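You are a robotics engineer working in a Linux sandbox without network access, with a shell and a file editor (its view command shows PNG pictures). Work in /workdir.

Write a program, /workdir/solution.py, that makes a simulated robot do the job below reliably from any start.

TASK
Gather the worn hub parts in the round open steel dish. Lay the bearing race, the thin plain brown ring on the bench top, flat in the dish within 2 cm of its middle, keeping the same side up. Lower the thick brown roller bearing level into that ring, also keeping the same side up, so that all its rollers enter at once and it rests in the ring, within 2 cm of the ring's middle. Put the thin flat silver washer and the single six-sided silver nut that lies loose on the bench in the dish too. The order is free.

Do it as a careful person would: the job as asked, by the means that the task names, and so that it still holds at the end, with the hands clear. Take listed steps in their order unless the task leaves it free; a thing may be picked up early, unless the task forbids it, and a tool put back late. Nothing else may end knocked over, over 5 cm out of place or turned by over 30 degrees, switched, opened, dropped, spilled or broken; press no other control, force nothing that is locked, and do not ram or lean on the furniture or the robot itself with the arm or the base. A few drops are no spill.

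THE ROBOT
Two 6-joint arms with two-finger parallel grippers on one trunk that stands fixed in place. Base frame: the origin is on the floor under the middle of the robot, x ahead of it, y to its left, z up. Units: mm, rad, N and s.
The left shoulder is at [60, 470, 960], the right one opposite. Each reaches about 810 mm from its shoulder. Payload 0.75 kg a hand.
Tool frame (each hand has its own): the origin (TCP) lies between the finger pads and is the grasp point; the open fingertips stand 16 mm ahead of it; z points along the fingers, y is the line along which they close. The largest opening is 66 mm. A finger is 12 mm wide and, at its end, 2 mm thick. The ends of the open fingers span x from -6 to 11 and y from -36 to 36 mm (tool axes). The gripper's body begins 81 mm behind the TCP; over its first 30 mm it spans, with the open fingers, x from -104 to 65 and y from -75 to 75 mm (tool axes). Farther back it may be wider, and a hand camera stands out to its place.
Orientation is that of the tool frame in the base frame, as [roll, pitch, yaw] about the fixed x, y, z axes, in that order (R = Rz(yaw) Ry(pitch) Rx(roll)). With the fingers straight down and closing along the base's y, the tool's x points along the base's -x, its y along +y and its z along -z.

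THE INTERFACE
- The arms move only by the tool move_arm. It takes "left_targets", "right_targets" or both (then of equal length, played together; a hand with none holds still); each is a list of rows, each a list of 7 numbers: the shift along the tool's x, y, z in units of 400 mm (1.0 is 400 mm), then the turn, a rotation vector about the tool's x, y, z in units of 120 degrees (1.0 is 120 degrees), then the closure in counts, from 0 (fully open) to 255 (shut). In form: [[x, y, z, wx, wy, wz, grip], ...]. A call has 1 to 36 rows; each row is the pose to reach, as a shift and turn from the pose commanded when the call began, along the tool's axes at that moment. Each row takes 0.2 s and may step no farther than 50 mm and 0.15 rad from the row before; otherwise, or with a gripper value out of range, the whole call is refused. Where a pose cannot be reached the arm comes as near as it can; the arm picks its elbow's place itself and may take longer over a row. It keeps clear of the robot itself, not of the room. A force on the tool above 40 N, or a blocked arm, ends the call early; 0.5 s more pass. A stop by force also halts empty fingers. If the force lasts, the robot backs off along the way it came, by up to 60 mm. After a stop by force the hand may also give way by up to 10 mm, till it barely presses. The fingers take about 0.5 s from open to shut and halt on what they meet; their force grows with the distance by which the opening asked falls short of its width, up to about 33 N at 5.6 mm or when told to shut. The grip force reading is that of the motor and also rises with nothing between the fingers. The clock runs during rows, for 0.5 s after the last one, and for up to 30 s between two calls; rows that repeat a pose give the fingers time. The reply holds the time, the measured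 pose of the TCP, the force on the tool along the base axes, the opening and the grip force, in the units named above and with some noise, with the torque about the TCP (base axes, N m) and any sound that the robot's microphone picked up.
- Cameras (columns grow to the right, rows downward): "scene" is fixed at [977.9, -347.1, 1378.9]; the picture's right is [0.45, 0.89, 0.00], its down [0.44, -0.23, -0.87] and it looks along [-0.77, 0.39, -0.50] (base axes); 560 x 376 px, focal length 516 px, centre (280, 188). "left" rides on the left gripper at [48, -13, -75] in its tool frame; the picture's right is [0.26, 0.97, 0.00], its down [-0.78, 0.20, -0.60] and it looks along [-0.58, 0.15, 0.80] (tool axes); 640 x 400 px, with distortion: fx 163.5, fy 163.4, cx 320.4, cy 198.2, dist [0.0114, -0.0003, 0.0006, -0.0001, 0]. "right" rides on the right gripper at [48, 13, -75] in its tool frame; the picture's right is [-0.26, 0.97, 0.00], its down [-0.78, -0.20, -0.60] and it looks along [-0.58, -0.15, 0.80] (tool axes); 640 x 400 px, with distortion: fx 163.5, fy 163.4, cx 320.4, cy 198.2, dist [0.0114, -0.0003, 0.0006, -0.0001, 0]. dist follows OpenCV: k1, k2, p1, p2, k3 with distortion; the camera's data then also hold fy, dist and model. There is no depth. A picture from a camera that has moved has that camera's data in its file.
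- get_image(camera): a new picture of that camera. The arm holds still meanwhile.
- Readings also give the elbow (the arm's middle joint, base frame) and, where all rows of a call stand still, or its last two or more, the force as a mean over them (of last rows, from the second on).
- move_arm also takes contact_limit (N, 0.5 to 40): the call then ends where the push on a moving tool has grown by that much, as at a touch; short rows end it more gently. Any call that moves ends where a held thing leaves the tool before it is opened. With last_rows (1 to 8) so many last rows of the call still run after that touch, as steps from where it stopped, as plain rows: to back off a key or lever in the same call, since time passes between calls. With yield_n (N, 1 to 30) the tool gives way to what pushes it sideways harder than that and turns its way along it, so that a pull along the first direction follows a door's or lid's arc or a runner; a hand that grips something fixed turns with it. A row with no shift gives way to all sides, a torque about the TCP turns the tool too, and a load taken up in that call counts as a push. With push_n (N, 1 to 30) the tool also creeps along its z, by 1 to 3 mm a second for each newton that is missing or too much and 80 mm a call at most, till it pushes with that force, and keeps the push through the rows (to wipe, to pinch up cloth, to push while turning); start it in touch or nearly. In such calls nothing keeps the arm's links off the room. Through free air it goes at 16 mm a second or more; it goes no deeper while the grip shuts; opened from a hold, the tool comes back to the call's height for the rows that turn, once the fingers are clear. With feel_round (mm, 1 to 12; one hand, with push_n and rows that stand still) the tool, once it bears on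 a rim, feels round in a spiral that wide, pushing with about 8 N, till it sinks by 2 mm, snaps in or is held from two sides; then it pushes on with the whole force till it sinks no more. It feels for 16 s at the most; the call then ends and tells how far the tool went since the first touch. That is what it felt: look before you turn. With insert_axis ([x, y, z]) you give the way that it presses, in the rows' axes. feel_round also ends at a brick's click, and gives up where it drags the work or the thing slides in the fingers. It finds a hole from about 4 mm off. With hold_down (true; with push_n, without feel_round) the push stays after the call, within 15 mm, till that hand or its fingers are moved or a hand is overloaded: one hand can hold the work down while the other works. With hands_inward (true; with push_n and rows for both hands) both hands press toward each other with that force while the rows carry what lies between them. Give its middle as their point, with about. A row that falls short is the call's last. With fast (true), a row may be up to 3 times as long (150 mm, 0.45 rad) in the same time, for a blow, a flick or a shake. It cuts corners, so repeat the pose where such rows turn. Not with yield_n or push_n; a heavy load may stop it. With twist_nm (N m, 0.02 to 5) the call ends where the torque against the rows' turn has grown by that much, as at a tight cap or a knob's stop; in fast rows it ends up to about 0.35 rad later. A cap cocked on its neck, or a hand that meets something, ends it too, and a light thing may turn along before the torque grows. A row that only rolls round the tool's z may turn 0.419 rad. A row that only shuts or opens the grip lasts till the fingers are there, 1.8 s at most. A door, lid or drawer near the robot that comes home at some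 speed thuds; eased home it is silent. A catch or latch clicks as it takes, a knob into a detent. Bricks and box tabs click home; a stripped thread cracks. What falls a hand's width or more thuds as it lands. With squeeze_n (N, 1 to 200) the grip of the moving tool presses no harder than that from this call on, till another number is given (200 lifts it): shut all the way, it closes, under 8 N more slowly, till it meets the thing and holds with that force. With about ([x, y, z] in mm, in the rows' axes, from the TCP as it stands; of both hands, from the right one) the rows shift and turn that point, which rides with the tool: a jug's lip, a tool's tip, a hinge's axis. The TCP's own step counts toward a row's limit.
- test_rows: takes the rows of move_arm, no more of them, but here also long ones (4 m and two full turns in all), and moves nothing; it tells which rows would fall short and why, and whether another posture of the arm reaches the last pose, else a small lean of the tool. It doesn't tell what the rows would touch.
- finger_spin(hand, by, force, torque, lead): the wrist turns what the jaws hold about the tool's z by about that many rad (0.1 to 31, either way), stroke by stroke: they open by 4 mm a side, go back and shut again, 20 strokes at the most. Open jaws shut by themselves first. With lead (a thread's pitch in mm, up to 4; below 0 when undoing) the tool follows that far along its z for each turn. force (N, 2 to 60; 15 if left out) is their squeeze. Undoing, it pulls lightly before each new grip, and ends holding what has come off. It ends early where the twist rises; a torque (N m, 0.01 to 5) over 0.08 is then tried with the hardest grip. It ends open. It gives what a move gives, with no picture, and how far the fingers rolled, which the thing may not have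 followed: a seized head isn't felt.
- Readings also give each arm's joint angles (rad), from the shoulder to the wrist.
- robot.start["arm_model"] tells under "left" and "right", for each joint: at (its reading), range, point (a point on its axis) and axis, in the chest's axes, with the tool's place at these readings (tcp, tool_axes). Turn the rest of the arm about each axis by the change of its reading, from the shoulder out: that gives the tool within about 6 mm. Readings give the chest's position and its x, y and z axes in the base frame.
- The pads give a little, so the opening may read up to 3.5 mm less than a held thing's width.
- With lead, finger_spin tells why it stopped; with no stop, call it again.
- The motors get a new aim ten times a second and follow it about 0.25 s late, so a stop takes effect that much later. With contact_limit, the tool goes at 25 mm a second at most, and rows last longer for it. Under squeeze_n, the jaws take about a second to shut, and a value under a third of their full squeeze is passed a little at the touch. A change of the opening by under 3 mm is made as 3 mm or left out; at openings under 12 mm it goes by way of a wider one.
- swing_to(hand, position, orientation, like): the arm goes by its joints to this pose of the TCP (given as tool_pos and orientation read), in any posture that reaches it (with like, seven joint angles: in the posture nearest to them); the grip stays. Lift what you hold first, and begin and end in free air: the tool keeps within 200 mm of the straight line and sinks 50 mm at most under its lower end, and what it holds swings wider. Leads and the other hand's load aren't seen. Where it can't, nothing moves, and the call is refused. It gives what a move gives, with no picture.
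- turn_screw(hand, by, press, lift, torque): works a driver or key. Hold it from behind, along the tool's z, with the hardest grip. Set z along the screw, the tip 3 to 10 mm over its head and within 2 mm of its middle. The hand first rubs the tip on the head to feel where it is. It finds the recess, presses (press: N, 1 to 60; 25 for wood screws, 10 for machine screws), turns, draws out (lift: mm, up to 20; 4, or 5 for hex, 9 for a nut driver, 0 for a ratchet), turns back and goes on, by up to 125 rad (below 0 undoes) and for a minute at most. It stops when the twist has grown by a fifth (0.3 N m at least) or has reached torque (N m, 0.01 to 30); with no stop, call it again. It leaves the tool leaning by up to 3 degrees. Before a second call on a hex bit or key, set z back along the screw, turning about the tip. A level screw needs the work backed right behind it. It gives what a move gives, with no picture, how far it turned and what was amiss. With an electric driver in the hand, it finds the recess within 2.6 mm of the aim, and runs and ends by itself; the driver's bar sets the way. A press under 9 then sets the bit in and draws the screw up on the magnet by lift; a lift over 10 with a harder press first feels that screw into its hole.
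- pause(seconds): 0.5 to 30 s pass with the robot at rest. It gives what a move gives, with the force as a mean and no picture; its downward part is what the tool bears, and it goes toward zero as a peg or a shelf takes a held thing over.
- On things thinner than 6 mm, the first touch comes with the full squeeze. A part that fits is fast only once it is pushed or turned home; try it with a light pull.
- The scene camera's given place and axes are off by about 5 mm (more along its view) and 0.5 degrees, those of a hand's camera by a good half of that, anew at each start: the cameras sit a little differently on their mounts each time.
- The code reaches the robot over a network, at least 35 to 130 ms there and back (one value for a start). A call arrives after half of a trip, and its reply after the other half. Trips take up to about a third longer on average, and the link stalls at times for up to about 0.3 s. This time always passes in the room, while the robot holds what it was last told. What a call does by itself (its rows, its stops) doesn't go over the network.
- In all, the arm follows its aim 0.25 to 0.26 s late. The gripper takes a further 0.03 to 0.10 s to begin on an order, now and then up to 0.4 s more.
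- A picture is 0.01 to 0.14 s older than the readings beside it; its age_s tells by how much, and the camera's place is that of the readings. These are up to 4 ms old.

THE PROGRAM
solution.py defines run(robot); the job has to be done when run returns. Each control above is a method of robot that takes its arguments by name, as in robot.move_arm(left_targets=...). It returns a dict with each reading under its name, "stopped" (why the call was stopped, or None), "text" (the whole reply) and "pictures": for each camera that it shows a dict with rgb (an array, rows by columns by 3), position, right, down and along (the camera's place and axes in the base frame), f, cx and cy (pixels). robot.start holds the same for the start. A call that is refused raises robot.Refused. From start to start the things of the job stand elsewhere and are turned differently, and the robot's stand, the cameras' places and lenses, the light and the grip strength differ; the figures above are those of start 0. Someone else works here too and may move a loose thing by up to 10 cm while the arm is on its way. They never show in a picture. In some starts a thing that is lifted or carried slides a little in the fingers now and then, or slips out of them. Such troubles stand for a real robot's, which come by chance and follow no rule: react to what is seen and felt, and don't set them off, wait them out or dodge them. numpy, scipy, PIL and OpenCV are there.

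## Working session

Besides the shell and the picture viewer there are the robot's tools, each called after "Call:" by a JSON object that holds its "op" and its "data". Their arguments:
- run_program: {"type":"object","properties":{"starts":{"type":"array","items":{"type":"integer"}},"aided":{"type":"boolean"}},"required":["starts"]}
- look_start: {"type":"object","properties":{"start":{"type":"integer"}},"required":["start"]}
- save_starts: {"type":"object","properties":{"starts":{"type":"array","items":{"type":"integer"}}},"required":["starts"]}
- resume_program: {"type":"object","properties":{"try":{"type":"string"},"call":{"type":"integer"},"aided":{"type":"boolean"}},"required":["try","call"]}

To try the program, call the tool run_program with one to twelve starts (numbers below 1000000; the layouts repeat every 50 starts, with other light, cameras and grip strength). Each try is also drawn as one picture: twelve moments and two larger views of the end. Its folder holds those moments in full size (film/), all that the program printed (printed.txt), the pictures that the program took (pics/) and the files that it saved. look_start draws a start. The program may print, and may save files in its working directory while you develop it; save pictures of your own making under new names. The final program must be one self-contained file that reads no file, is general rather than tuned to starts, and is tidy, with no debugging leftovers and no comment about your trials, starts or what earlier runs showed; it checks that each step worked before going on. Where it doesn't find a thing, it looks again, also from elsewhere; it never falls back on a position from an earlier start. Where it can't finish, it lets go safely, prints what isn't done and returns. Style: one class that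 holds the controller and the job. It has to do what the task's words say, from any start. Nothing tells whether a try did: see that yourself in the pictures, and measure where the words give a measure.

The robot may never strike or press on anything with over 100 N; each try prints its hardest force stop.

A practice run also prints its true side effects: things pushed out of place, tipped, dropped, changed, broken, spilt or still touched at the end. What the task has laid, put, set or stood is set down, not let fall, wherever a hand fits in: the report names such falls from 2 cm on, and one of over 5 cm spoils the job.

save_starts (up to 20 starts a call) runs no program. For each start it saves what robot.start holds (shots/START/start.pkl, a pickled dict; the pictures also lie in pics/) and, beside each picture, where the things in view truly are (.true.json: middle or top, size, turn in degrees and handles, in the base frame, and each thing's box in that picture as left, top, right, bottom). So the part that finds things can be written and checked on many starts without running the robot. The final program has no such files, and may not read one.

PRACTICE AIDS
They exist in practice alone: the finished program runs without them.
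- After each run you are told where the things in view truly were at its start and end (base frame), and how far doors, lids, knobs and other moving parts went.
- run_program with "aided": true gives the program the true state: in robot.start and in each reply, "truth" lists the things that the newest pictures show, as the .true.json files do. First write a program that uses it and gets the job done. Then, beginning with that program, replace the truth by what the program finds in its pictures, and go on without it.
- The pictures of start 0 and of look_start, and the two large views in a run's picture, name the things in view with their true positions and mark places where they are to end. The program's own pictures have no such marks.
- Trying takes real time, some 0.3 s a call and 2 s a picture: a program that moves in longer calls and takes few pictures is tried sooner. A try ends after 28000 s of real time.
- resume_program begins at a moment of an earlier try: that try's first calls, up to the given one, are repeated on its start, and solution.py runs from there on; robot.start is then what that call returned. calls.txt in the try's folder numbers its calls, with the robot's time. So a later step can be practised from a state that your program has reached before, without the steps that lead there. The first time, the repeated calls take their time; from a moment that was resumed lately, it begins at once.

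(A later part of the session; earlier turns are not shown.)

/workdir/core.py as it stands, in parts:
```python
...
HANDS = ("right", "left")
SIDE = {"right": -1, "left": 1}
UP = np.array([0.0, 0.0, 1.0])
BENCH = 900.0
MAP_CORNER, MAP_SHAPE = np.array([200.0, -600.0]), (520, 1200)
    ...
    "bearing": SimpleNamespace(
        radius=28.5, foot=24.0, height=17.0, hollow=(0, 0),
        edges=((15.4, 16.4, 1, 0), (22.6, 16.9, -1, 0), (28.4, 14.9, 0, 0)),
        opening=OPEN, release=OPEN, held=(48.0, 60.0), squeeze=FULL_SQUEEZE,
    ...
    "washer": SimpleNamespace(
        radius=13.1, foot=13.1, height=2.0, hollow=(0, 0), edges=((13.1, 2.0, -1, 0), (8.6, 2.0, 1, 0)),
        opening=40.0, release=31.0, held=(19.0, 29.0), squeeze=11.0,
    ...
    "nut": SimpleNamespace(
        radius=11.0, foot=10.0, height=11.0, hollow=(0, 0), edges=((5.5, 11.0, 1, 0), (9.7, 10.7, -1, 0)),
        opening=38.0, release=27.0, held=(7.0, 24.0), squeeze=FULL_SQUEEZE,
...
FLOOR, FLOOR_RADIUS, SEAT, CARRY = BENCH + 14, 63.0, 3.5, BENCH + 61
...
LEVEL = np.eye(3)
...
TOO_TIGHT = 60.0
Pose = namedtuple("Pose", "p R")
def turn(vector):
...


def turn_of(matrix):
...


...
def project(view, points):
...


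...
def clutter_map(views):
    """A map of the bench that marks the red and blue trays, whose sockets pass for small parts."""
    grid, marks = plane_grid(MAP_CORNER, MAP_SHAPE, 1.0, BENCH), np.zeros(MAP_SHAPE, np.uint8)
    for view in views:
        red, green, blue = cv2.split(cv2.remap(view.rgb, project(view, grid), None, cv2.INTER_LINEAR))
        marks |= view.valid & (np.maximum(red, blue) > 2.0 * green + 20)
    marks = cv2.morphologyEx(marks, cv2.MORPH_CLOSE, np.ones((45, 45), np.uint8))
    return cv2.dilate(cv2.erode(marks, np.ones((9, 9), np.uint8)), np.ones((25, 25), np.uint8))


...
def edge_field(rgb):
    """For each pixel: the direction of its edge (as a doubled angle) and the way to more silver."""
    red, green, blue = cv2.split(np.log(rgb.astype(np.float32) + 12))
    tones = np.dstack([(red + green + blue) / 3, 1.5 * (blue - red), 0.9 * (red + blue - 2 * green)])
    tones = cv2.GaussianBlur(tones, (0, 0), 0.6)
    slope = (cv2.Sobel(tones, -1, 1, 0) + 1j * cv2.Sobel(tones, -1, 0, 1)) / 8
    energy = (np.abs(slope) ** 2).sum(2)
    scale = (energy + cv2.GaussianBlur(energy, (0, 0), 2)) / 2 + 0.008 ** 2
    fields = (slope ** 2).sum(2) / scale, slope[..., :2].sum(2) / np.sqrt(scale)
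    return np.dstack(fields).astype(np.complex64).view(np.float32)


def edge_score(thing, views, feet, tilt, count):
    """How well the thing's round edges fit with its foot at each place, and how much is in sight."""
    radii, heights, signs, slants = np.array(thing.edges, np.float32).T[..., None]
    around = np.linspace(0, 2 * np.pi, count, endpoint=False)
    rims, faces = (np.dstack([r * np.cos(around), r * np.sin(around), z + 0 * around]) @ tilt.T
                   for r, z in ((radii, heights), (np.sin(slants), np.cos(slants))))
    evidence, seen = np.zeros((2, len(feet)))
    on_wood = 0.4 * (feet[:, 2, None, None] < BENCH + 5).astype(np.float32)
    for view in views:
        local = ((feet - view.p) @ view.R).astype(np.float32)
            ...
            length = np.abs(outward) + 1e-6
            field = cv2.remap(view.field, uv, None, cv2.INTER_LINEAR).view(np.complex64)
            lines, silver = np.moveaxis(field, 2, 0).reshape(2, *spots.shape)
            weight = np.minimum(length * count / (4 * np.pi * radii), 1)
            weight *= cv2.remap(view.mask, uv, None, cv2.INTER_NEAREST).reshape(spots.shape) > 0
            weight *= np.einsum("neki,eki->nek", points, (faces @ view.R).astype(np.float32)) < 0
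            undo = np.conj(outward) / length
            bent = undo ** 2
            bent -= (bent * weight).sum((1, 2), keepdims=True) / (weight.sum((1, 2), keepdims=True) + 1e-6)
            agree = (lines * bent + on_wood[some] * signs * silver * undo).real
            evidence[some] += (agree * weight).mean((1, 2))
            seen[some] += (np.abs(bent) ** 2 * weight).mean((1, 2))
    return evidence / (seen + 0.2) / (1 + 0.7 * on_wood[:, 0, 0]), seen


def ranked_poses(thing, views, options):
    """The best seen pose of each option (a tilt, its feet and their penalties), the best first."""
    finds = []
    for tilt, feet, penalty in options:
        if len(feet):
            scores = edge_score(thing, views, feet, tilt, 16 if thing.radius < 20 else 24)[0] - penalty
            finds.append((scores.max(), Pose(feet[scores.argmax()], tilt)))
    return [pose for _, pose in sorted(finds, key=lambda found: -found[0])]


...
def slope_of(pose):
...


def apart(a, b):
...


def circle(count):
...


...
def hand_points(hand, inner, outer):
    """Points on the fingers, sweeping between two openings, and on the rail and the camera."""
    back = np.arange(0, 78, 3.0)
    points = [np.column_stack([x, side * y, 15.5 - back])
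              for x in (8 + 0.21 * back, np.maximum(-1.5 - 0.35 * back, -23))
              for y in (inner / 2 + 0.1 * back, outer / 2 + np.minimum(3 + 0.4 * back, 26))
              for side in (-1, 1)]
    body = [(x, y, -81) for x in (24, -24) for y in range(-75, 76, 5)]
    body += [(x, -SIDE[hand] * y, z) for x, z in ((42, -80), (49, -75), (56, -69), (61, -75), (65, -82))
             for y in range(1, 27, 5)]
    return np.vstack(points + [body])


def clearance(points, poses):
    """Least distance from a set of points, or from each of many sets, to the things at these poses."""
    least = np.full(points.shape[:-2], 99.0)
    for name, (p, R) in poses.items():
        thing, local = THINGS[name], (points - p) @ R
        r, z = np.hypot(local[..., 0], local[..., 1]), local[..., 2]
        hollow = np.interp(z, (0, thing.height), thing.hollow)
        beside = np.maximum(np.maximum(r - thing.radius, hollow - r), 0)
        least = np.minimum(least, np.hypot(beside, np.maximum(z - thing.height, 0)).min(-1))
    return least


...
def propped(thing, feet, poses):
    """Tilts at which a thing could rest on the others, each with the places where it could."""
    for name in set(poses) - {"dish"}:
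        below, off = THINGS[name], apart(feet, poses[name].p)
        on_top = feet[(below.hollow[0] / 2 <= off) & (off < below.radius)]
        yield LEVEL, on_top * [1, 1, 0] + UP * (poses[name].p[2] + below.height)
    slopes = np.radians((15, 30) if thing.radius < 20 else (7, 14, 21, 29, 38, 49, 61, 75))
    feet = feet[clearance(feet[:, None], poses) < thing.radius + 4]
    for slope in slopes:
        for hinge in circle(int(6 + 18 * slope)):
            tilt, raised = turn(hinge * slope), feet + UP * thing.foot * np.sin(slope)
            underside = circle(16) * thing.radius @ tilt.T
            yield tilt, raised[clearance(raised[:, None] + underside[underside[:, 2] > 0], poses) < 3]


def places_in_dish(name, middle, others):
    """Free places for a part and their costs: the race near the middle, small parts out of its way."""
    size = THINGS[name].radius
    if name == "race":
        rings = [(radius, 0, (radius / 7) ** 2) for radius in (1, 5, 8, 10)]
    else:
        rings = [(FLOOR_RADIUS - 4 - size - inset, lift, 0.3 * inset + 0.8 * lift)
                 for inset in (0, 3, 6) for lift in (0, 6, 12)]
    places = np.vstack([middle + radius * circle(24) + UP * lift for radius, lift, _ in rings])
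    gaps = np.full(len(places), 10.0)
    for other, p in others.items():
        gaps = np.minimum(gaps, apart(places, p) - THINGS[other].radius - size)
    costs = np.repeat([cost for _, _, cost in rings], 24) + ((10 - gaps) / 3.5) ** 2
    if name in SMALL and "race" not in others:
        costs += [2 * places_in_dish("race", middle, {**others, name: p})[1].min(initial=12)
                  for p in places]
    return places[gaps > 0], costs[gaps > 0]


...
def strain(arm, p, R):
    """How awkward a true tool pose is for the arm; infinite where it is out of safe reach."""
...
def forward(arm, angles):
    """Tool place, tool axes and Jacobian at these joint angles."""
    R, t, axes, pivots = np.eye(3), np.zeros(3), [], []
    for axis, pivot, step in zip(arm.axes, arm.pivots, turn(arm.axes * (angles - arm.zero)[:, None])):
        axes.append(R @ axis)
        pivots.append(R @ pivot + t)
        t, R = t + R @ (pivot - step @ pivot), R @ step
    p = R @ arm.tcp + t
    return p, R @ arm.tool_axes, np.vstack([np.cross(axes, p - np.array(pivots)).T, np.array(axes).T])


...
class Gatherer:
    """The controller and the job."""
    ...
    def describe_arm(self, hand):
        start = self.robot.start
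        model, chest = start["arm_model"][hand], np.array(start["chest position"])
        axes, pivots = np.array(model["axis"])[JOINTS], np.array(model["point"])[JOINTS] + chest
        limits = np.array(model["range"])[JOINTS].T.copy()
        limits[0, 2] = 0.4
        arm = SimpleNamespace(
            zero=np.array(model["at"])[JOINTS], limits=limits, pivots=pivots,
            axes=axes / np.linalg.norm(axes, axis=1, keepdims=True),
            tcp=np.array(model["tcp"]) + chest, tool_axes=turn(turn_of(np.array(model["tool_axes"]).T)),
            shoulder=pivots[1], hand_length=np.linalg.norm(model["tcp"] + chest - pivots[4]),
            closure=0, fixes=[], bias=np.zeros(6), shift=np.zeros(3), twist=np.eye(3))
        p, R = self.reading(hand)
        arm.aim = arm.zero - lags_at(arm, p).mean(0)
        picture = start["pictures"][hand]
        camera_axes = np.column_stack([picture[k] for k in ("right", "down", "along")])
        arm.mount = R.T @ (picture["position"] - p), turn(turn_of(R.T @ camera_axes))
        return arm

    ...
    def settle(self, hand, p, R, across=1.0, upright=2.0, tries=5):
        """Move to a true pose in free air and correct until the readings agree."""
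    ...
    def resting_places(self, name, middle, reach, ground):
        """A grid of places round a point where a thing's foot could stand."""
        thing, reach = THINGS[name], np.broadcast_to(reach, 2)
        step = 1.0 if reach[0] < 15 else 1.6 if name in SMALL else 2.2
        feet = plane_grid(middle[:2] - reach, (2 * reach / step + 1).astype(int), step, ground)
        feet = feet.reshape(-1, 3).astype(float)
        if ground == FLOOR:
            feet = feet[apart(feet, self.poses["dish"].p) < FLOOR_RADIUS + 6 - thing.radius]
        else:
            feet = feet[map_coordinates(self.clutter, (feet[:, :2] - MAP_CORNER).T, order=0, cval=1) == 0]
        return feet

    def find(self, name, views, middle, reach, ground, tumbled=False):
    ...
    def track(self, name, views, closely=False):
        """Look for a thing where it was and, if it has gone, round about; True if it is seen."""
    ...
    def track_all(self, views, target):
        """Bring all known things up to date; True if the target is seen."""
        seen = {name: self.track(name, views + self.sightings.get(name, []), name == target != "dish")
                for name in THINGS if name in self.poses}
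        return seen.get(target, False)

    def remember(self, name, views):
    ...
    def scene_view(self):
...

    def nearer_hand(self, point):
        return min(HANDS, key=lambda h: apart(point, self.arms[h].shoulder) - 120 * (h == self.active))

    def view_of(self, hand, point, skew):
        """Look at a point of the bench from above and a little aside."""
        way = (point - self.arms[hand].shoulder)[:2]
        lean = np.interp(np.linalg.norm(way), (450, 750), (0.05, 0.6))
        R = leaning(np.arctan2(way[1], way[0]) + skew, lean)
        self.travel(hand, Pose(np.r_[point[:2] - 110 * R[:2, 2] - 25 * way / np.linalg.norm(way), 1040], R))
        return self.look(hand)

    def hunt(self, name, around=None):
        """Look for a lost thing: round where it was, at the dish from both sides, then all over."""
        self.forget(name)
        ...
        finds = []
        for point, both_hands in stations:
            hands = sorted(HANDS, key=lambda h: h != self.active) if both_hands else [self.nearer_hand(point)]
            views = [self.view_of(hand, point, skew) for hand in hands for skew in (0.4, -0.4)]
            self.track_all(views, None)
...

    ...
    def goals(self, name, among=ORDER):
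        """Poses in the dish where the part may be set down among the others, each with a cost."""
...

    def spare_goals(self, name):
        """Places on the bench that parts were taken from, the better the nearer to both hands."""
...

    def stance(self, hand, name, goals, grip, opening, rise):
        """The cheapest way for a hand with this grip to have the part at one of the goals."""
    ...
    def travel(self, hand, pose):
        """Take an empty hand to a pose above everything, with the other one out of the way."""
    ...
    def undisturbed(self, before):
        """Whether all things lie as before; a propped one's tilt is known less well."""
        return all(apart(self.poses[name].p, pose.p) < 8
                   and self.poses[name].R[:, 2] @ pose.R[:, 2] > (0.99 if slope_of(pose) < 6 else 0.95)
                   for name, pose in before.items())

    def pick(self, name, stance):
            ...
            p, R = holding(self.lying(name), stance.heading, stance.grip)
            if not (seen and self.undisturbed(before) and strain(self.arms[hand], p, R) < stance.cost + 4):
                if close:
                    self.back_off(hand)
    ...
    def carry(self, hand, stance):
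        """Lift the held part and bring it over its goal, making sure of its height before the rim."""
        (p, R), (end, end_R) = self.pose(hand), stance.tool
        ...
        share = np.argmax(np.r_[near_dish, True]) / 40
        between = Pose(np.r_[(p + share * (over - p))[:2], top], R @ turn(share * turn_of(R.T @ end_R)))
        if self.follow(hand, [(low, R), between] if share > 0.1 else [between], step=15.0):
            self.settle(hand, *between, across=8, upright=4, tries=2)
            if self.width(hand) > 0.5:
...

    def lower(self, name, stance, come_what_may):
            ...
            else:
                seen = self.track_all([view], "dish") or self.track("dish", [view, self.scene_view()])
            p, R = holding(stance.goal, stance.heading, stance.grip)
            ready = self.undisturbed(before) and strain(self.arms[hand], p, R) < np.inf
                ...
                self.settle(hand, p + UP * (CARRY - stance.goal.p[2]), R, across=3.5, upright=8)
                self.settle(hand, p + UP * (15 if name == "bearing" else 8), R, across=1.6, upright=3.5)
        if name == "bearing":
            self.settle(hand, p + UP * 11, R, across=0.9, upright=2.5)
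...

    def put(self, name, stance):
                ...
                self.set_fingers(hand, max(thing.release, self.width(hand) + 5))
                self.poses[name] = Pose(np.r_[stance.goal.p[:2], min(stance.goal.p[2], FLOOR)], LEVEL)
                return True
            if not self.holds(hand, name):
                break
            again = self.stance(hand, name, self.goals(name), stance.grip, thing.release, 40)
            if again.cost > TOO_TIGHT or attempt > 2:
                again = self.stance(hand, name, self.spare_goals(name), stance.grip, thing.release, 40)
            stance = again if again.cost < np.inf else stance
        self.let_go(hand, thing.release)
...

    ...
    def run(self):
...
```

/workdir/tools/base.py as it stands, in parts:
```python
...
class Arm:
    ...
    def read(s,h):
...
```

```bash
cd /workdir && python3 - <<'E'
s=open('core.py').read()
def rep(a,b):
    global s
    assert s.count(a)==1,(s.count(a),a)
    s=s.replace(a,b)
rep('''hollow=(0, 0), edges=((13.1, 2.0, -1, 0), (8.6, 2.0, 1, 0)),''','''hollow=(0, 0),
        edges=((13.1, 2.0, -1, 0), (8.6, 2.0, 1, 0)),''')
rep('''hollow=(0, 0), edges=((5.5, 11.0, 1, 0), (9.7, 10.7, -1, 0)),''','''hollow=(0, 0),
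        edges=((5.5, 11.0, 1, 0), (9.7, 10.7, -1, 0)),''')
rep('''        red, green, blue = cv2.split(cv2.remap(view.rgb, project(view, grid), None, cv2.INTER_LINEAR))
''','''        top = cv2.remap(view.rgb, project(view, grid), None, cv2.INTER_LINEAR)
        red, green, blue = cv2.split(top)
''')
rep('''    tones = np.dstack([(red + green + blue) / 3, 1.5 * (blue - red), 0.9 * (red + blue - 2 * green)])
    tones = cv2.GaussianBlur(tones, (0, 0), 0.6)
''','''    tones = [(red + green + blue) / 3, 1.5 * (blue - red), 0.9 * (red + blue - 2 * green)]
    tones = cv2.GaussianBlur(np.dstack(tones), (0, 0), 0.6)
''')
rep('''"""How well the thing's round edges fit with its foot at each place, and how much is in sight."""''','''"""How well the thing's round edges fit with its foot at each place, and how much is seen."""''')
rep('''            bent -= (bent * weight).sum((1, 2), keepdims=True) / (weight.sum((1, 2), keepdims=True) + 1e-6)
''','''            bent -= ((bent * weight).sum((1, 2)) / (weight.sum((1, 2)) + 1e-6))[:, None, None]
''')
rep('''    finds = []
    for tilt, feet, penalty in options:
        if len(feet):
            scores = edge_score(thing, views, feet, tilt, 16 if thing.radius < 20 else 24)[0] - penalty
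''','''    finds, count = [], 16 if thing.radius < 20 else 24
    for tilt, feet, penalty in options:
        if len(feet):
            scores = edge_score(thing, views, feet, tilt, count)[0] - penalty
''')
rep('''    body += [(x, -SIDE[hand] * y, z) for x, z in ((42, -80), (49, -75), (56, -69), (61, -75), (65, -82))
             for y in range(1, 27, 5)]
    return np.vstack(points + [body])
''','''    camera = [(x, -SIDE[hand] * y, z) for y in range(1, 27, 5)
              for x, z in ((42, -80), (49, -75), (56, -69), (61, -75), (65, -82))]
    return np.vstack(points + [rail, camera])
''')
rep('''    body = [(x, y, -81) for x in (24, -24)''','''    rail = [(x, y, -81) for x in (24, -24)''')
rep('''"""Least distance from a set of points, or from each of many sets, to the things at these poses."""''','''"""Least distance from a set of points, or from each of many sets, to the things."""''')
rep('''            underside = circle(16) * thing.radius @ tilt.T
            yield tilt, raised[clearance(raised[:, None] + underside[underside[:, 2] > 0], poses) < 3]
''','''            rim = circle(16) * thing.radius @ tilt.T
            yield tilt, raised[clearance(raised[:, None] + rim[rim[:, 2] > 0], poses) < 3]
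''')
rep('''"""Free places for a part and their costs: the race near the middle, small parts out of its way."""''','''"""Free places and their costs: the race near the middle, small parts out of its way."""''')
rep('''    for axis, pivot, step in zip(arm.axes, arm.pivots, turn(arm.axes * (angles - arm.zero)[:, None])):
''','''    steps = turn(arm.axes * (angles - arm.zero)[:, None])
    for axis, pivot, step in zip(arm.axes, arm.pivots, steps):
''')
rep('''    return p, R @ arm.tool_axes, np.vstack([np.cross(axes, p - np.array(pivots)).T, np.array(axes).T])
''','''    return p, R @ arm.tool_axes, np.hstack([np.cross(axes, p - np.array(pivots)), axes]).T
''')
rep('''            tcp=np.array(model["tcp"]) + chest, tool_axes=turn(turn_of(np.array(model["tool_axes"]).T)),
''','''            tcp=model["tcp"] + chest, tool_axes=turn(turn_of(np.array(model["tool_axes"]).T)),
''')
rep('''            feet = feet[apart(feet, self.poses["dish"].p) < FLOOR_RADIUS + 6 - thing.radius]
        else:
            feet = feet[map_coordinates(self.clutter, (feet[:, :2] - MAP_CORNER).T, order=0, cval=1) == 0]
        return feet
''','''            return feet[apart(feet, self.poses["dish"].p) < FLOOR_RADIUS + 6 - thing.radius]
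        cells = (feet[:, :2] - MAP_CORNER).T
        return feet[map_coordinates(self.clutter, cells, order=0, cval=1) == 0]
''')
rep('''        seen = {name: self.track(name, views + self.sightings.get(name, []), name == target != "dish")
                for name in THINGS if name in self.poses}
        return seen.get(target, False)
''','''        seen = {}
        for name in THINGS:
            if name in self.poses:
                closely = name == target and name != "dish"
                seen[name] = self.track(name, views + self.sightings.get(name, []), closely)
        return seen.get(target, False)
''')
rep('''        return min(HANDS, key=lambda h: apart(point, self.arms[h].shoulder) - 120 * (h == self.active))
''','''        return min(HANDS, key=lambda hand: apart(point, self.arms[hand].shoulder)
                   - 120 * (hand == self.active))
''')
rep('''        self.travel(hand, Pose(np.r_[point[:2] - 110 * R[:2, 2] - 25 * way / np.linalg.norm(way), 1040], R))
''','''        spot = point[:2] - 110 * R[:2, 2] - 25 * way / np.linalg.norm(way)
        self.travel(hand, Pose(np.r_[spot, BENCH + 140], R))
''')
rep('''            hands = sorted(HANDS, key=lambda h: h != self.active) if both_hands else [self.nearer_hand(point)]
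''','''            hands = [self.nearer_hand(point)]
            if both_hands:
                hands = sorted(HANDS, key=lambda hand: hand != self.active)
''')
rep('''        return all(apart(self.poses[name].p, pose.p) < 8
                   and self.poses[name].R[:, 2] @ pose.R[:, 2] > (0.99 if slope_of(pose) < 6 else 0.95)
                   for name, pose in before.items())
''','''        pairs = [(pose, self.poses[name]) for name, pose in before.items()]
        return all(apart(old.p, new.p) < 8
                   and old.R[:, 2] @ new.R[:, 2] > (0.99 if slope_of(old) < 6 else 0.95)
                   for old, new in pairs)
''')
rep('''            if not (seen and self.undisturbed(before) and strain(self.arms[hand], p, R) < stance.cost + 4):
''','''            reachable = strain(self.arms[hand], p, R) < stance.cost + 4
            if not (seen and reachable and self.undisturbed(before)):
''')
rep('''"""Lift the held part and bring it over its goal, making sure of its height before the rim."""''','''"""Lift the held part and bring it over its goal, checking its height before the rim."""''')
rep('''        between = Pose(np.r_[(p + share * (over - p))[:2], top], R @ turn(share * turn_of(R.T @ end_R)))
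''','''        between = Pose(np.r_[(p + share * (over - p))[:2], top],
                       R @ turn(share * turn_of(R.T @ end_R)))
''')
rep('''                seen = self.track_all([view], "dish") or self.track("dish", [view, self.scene_view()])
''','''                seen = (self.track_all([view], "dish")
                        or self.track("dish", [view, self.scene_view()]))
''')
rep('''                self.settle(hand, p + UP * (15 if name == "bearing" else 8), R, across=1.6, upright=3.5)
''','''                hover = 15 if name == "bearing" else 8
                self.settle(hand, p + UP * hover, R, across=1.6, upright=3.5)
''')
rep('''                self.poses[name] = Pose(np.r_[stance.goal.p[:2], min(stance.goal.p[2], FLOOR)], LEVEL)
''','''                x, y, z = stance.goal.p
                self.poses[name] = Pose(np.array([x, y, min(z, FLOOR)]), LEVEL)
''')
rep('''            again = self.stance(hand, name, self.goals(name), stance.grip, thing.release, 40)
            if again.cost > TOO_TIGHT or attempt > 2:
                again = self.stance(hand, name, self.spare_goals(name), stance.grip, thing.release, 40)
''','''            held_so = stance.grip, thing.release, 40
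            again = self.stance(hand, name, self.goals(name), *held_so)
            if again.cost > TOO_TIGHT or attempt > 2:
                again = self.stance(hand, name, self.spare_goals(name), *held_so)
''')
open('core.py','w').write(s)
E
cat > tools/build.sh <<'E'
#!/bin/bash
# build.sh dev|final
cd /workdir
if [ "$1" = dev ]; then cat core.py devlog.py > solution.py
else grep -vE '^\s*log\(' core.py > solution.py; printf '\n\ndef run(robot):\n    Gatherer(robot).run()\n' >> solution.py; fi
python3 -c "import ast;ast.parse(open('solution.py').read())"; wc -l solution.py
E
chmod +x tools/build.sh; awk 'length>100 && !/^ *log\(/{print FNR": "$0}' core.py; tools/build.sh dev; tail -c 300 core.py | cat -A | tail -3
```

```text
1338 solution.py
            self.park(self.active)$
        missing = self.missing()$
        print("Not in place: " + ", ".join(missing) if missing else "All parts are in the dish.")$
```

Call:
{"op": "run_program", "data": {"starts": [160], "aided": true}}

```text
start 160: the program ran to its end; ended at 177 s after 104 calls; force stops 0; side effects: none; picture: runs/034_start160/film.png
truly, at the start (base frame, mm): worn bearing race middle [450.0, 60.0, 907.0], turned -90.0 degrees; dish top [503.0, -70.0, 914.0], turned 90.0 degrees; used outer wheel bearing middle [457.0, -217.0, 908.0], turned 118.0 degrees; flat washer middle [332.0, -26.0, 901.0], turned -38.0 degrees; parts dish middle [503.0, -70.0, 921.0], turned 90.0 degrees; large hex nut middle [370.0, -150.0, 905.0], turned -90.0 degrees; grease brush middle [398.0, 413.0, 904.0], turned -89.0 degrees; red shop rag middle [430.0, 579.0, 903.0], its own corners [[311.0, 694.0, 901.0], [316.0, 467.0, 901.0], [549.0, 468.0, 901.0], [550.0, 694.0, 901.0]],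 97% lying open; hand ratchet drive square middle [550.0, 360.0, 921.0], turned to -0.0 degrees (shut 0.0, open 360.0); hub dust cap middle [610.0, 580.0, 920.0], turned -90.0 degrees; hand ratchet middle [550.0, 268.0, 910.0], turned -90.0 degrees; cordless ratchet drive square middle [680.0, 400.0, 931.0], turned to 0.0 degrees (shut 0.0, open 360.0)
truly, at the end (base frame, mm): worn bearing race middle [509.0, -57.0, 921.0], turned -81.0 degrees; dish top [503.0, -70.0, 914.0], turned 90.0 degrees; used outer wheel bearing middle [509.0, -57.0, 926.0], turned 129.0 degrees; flat washer middle [482.0, -106.0, 915.0], turned -44.0 degrees; parts dish middle [503.0, -70.0, 921.0], turned 90.0 degrees; large hex nut middle [550.0, -69.0, 919.0], turned -120.0 degrees; grease brush middle [398.0, 413.0, 904.0], turned -89.0 degrees; red shop rag middle [430.0, 579.0, 903.0], its own corners [[311.0, 694.0, 901.0], [316.0, 467.0, 901.0], [549.0, 468.0, 901.0], [550.0, 694.0, 901.0]], 97% lying open; hand ratchet drive square middle [550.0, 360.0, 921.0], turned to -0.0 degrees (shut 0.0, open 360.0); hand ratchet reverse lever middle [546.0, 331.0, 919.0], turned to -30.0 degrees (shut -30.0, open 30.0); hand ratchet middle [550.0, 268.0, 910.0], turned -90.0 degrees; short socket middle [625.0, -500.0, 918.0], turned -109.0 degrees; short socket middle [633.0, -474.0, 918.0], turned -105.0 degrees; short socket middle [618.0, -524.0, 918.0], turned -35.0 degrees; short socket middle [641.0, -446.0, 918.0], turned -103.0 degrees; hub dust cap middle [610.0, 580.0, 920.0], turned -90.0 degrees
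truly, parts that move: hand ratchet drive square turns from 0 (shut) to 360 (open) degrees: -0 at the start, -0 to -0 on the way, -0 at the end; cordless ratchet drive square turns from 0 (shut) to 360 (open) degrees: 0 at the start, 0 to 0 on the way, 0 at the end; hand ratchet reverse lever turns from -30 (shut) to 30 (open) degrees: -30 at the start, -30 to -30 on the way, -30 at the end; cordless ratchet trigger slides from 0 (shut) to 4 (open) mm: -0 at the start, -0 to -0 on the way, -0 at the end; cordless ratchet reverse lever turns from -30 (shut) to 30 (open) degrees: -30 at the start, -30 to -30 on the way, -30 at the end
All parts are in the dish.
```

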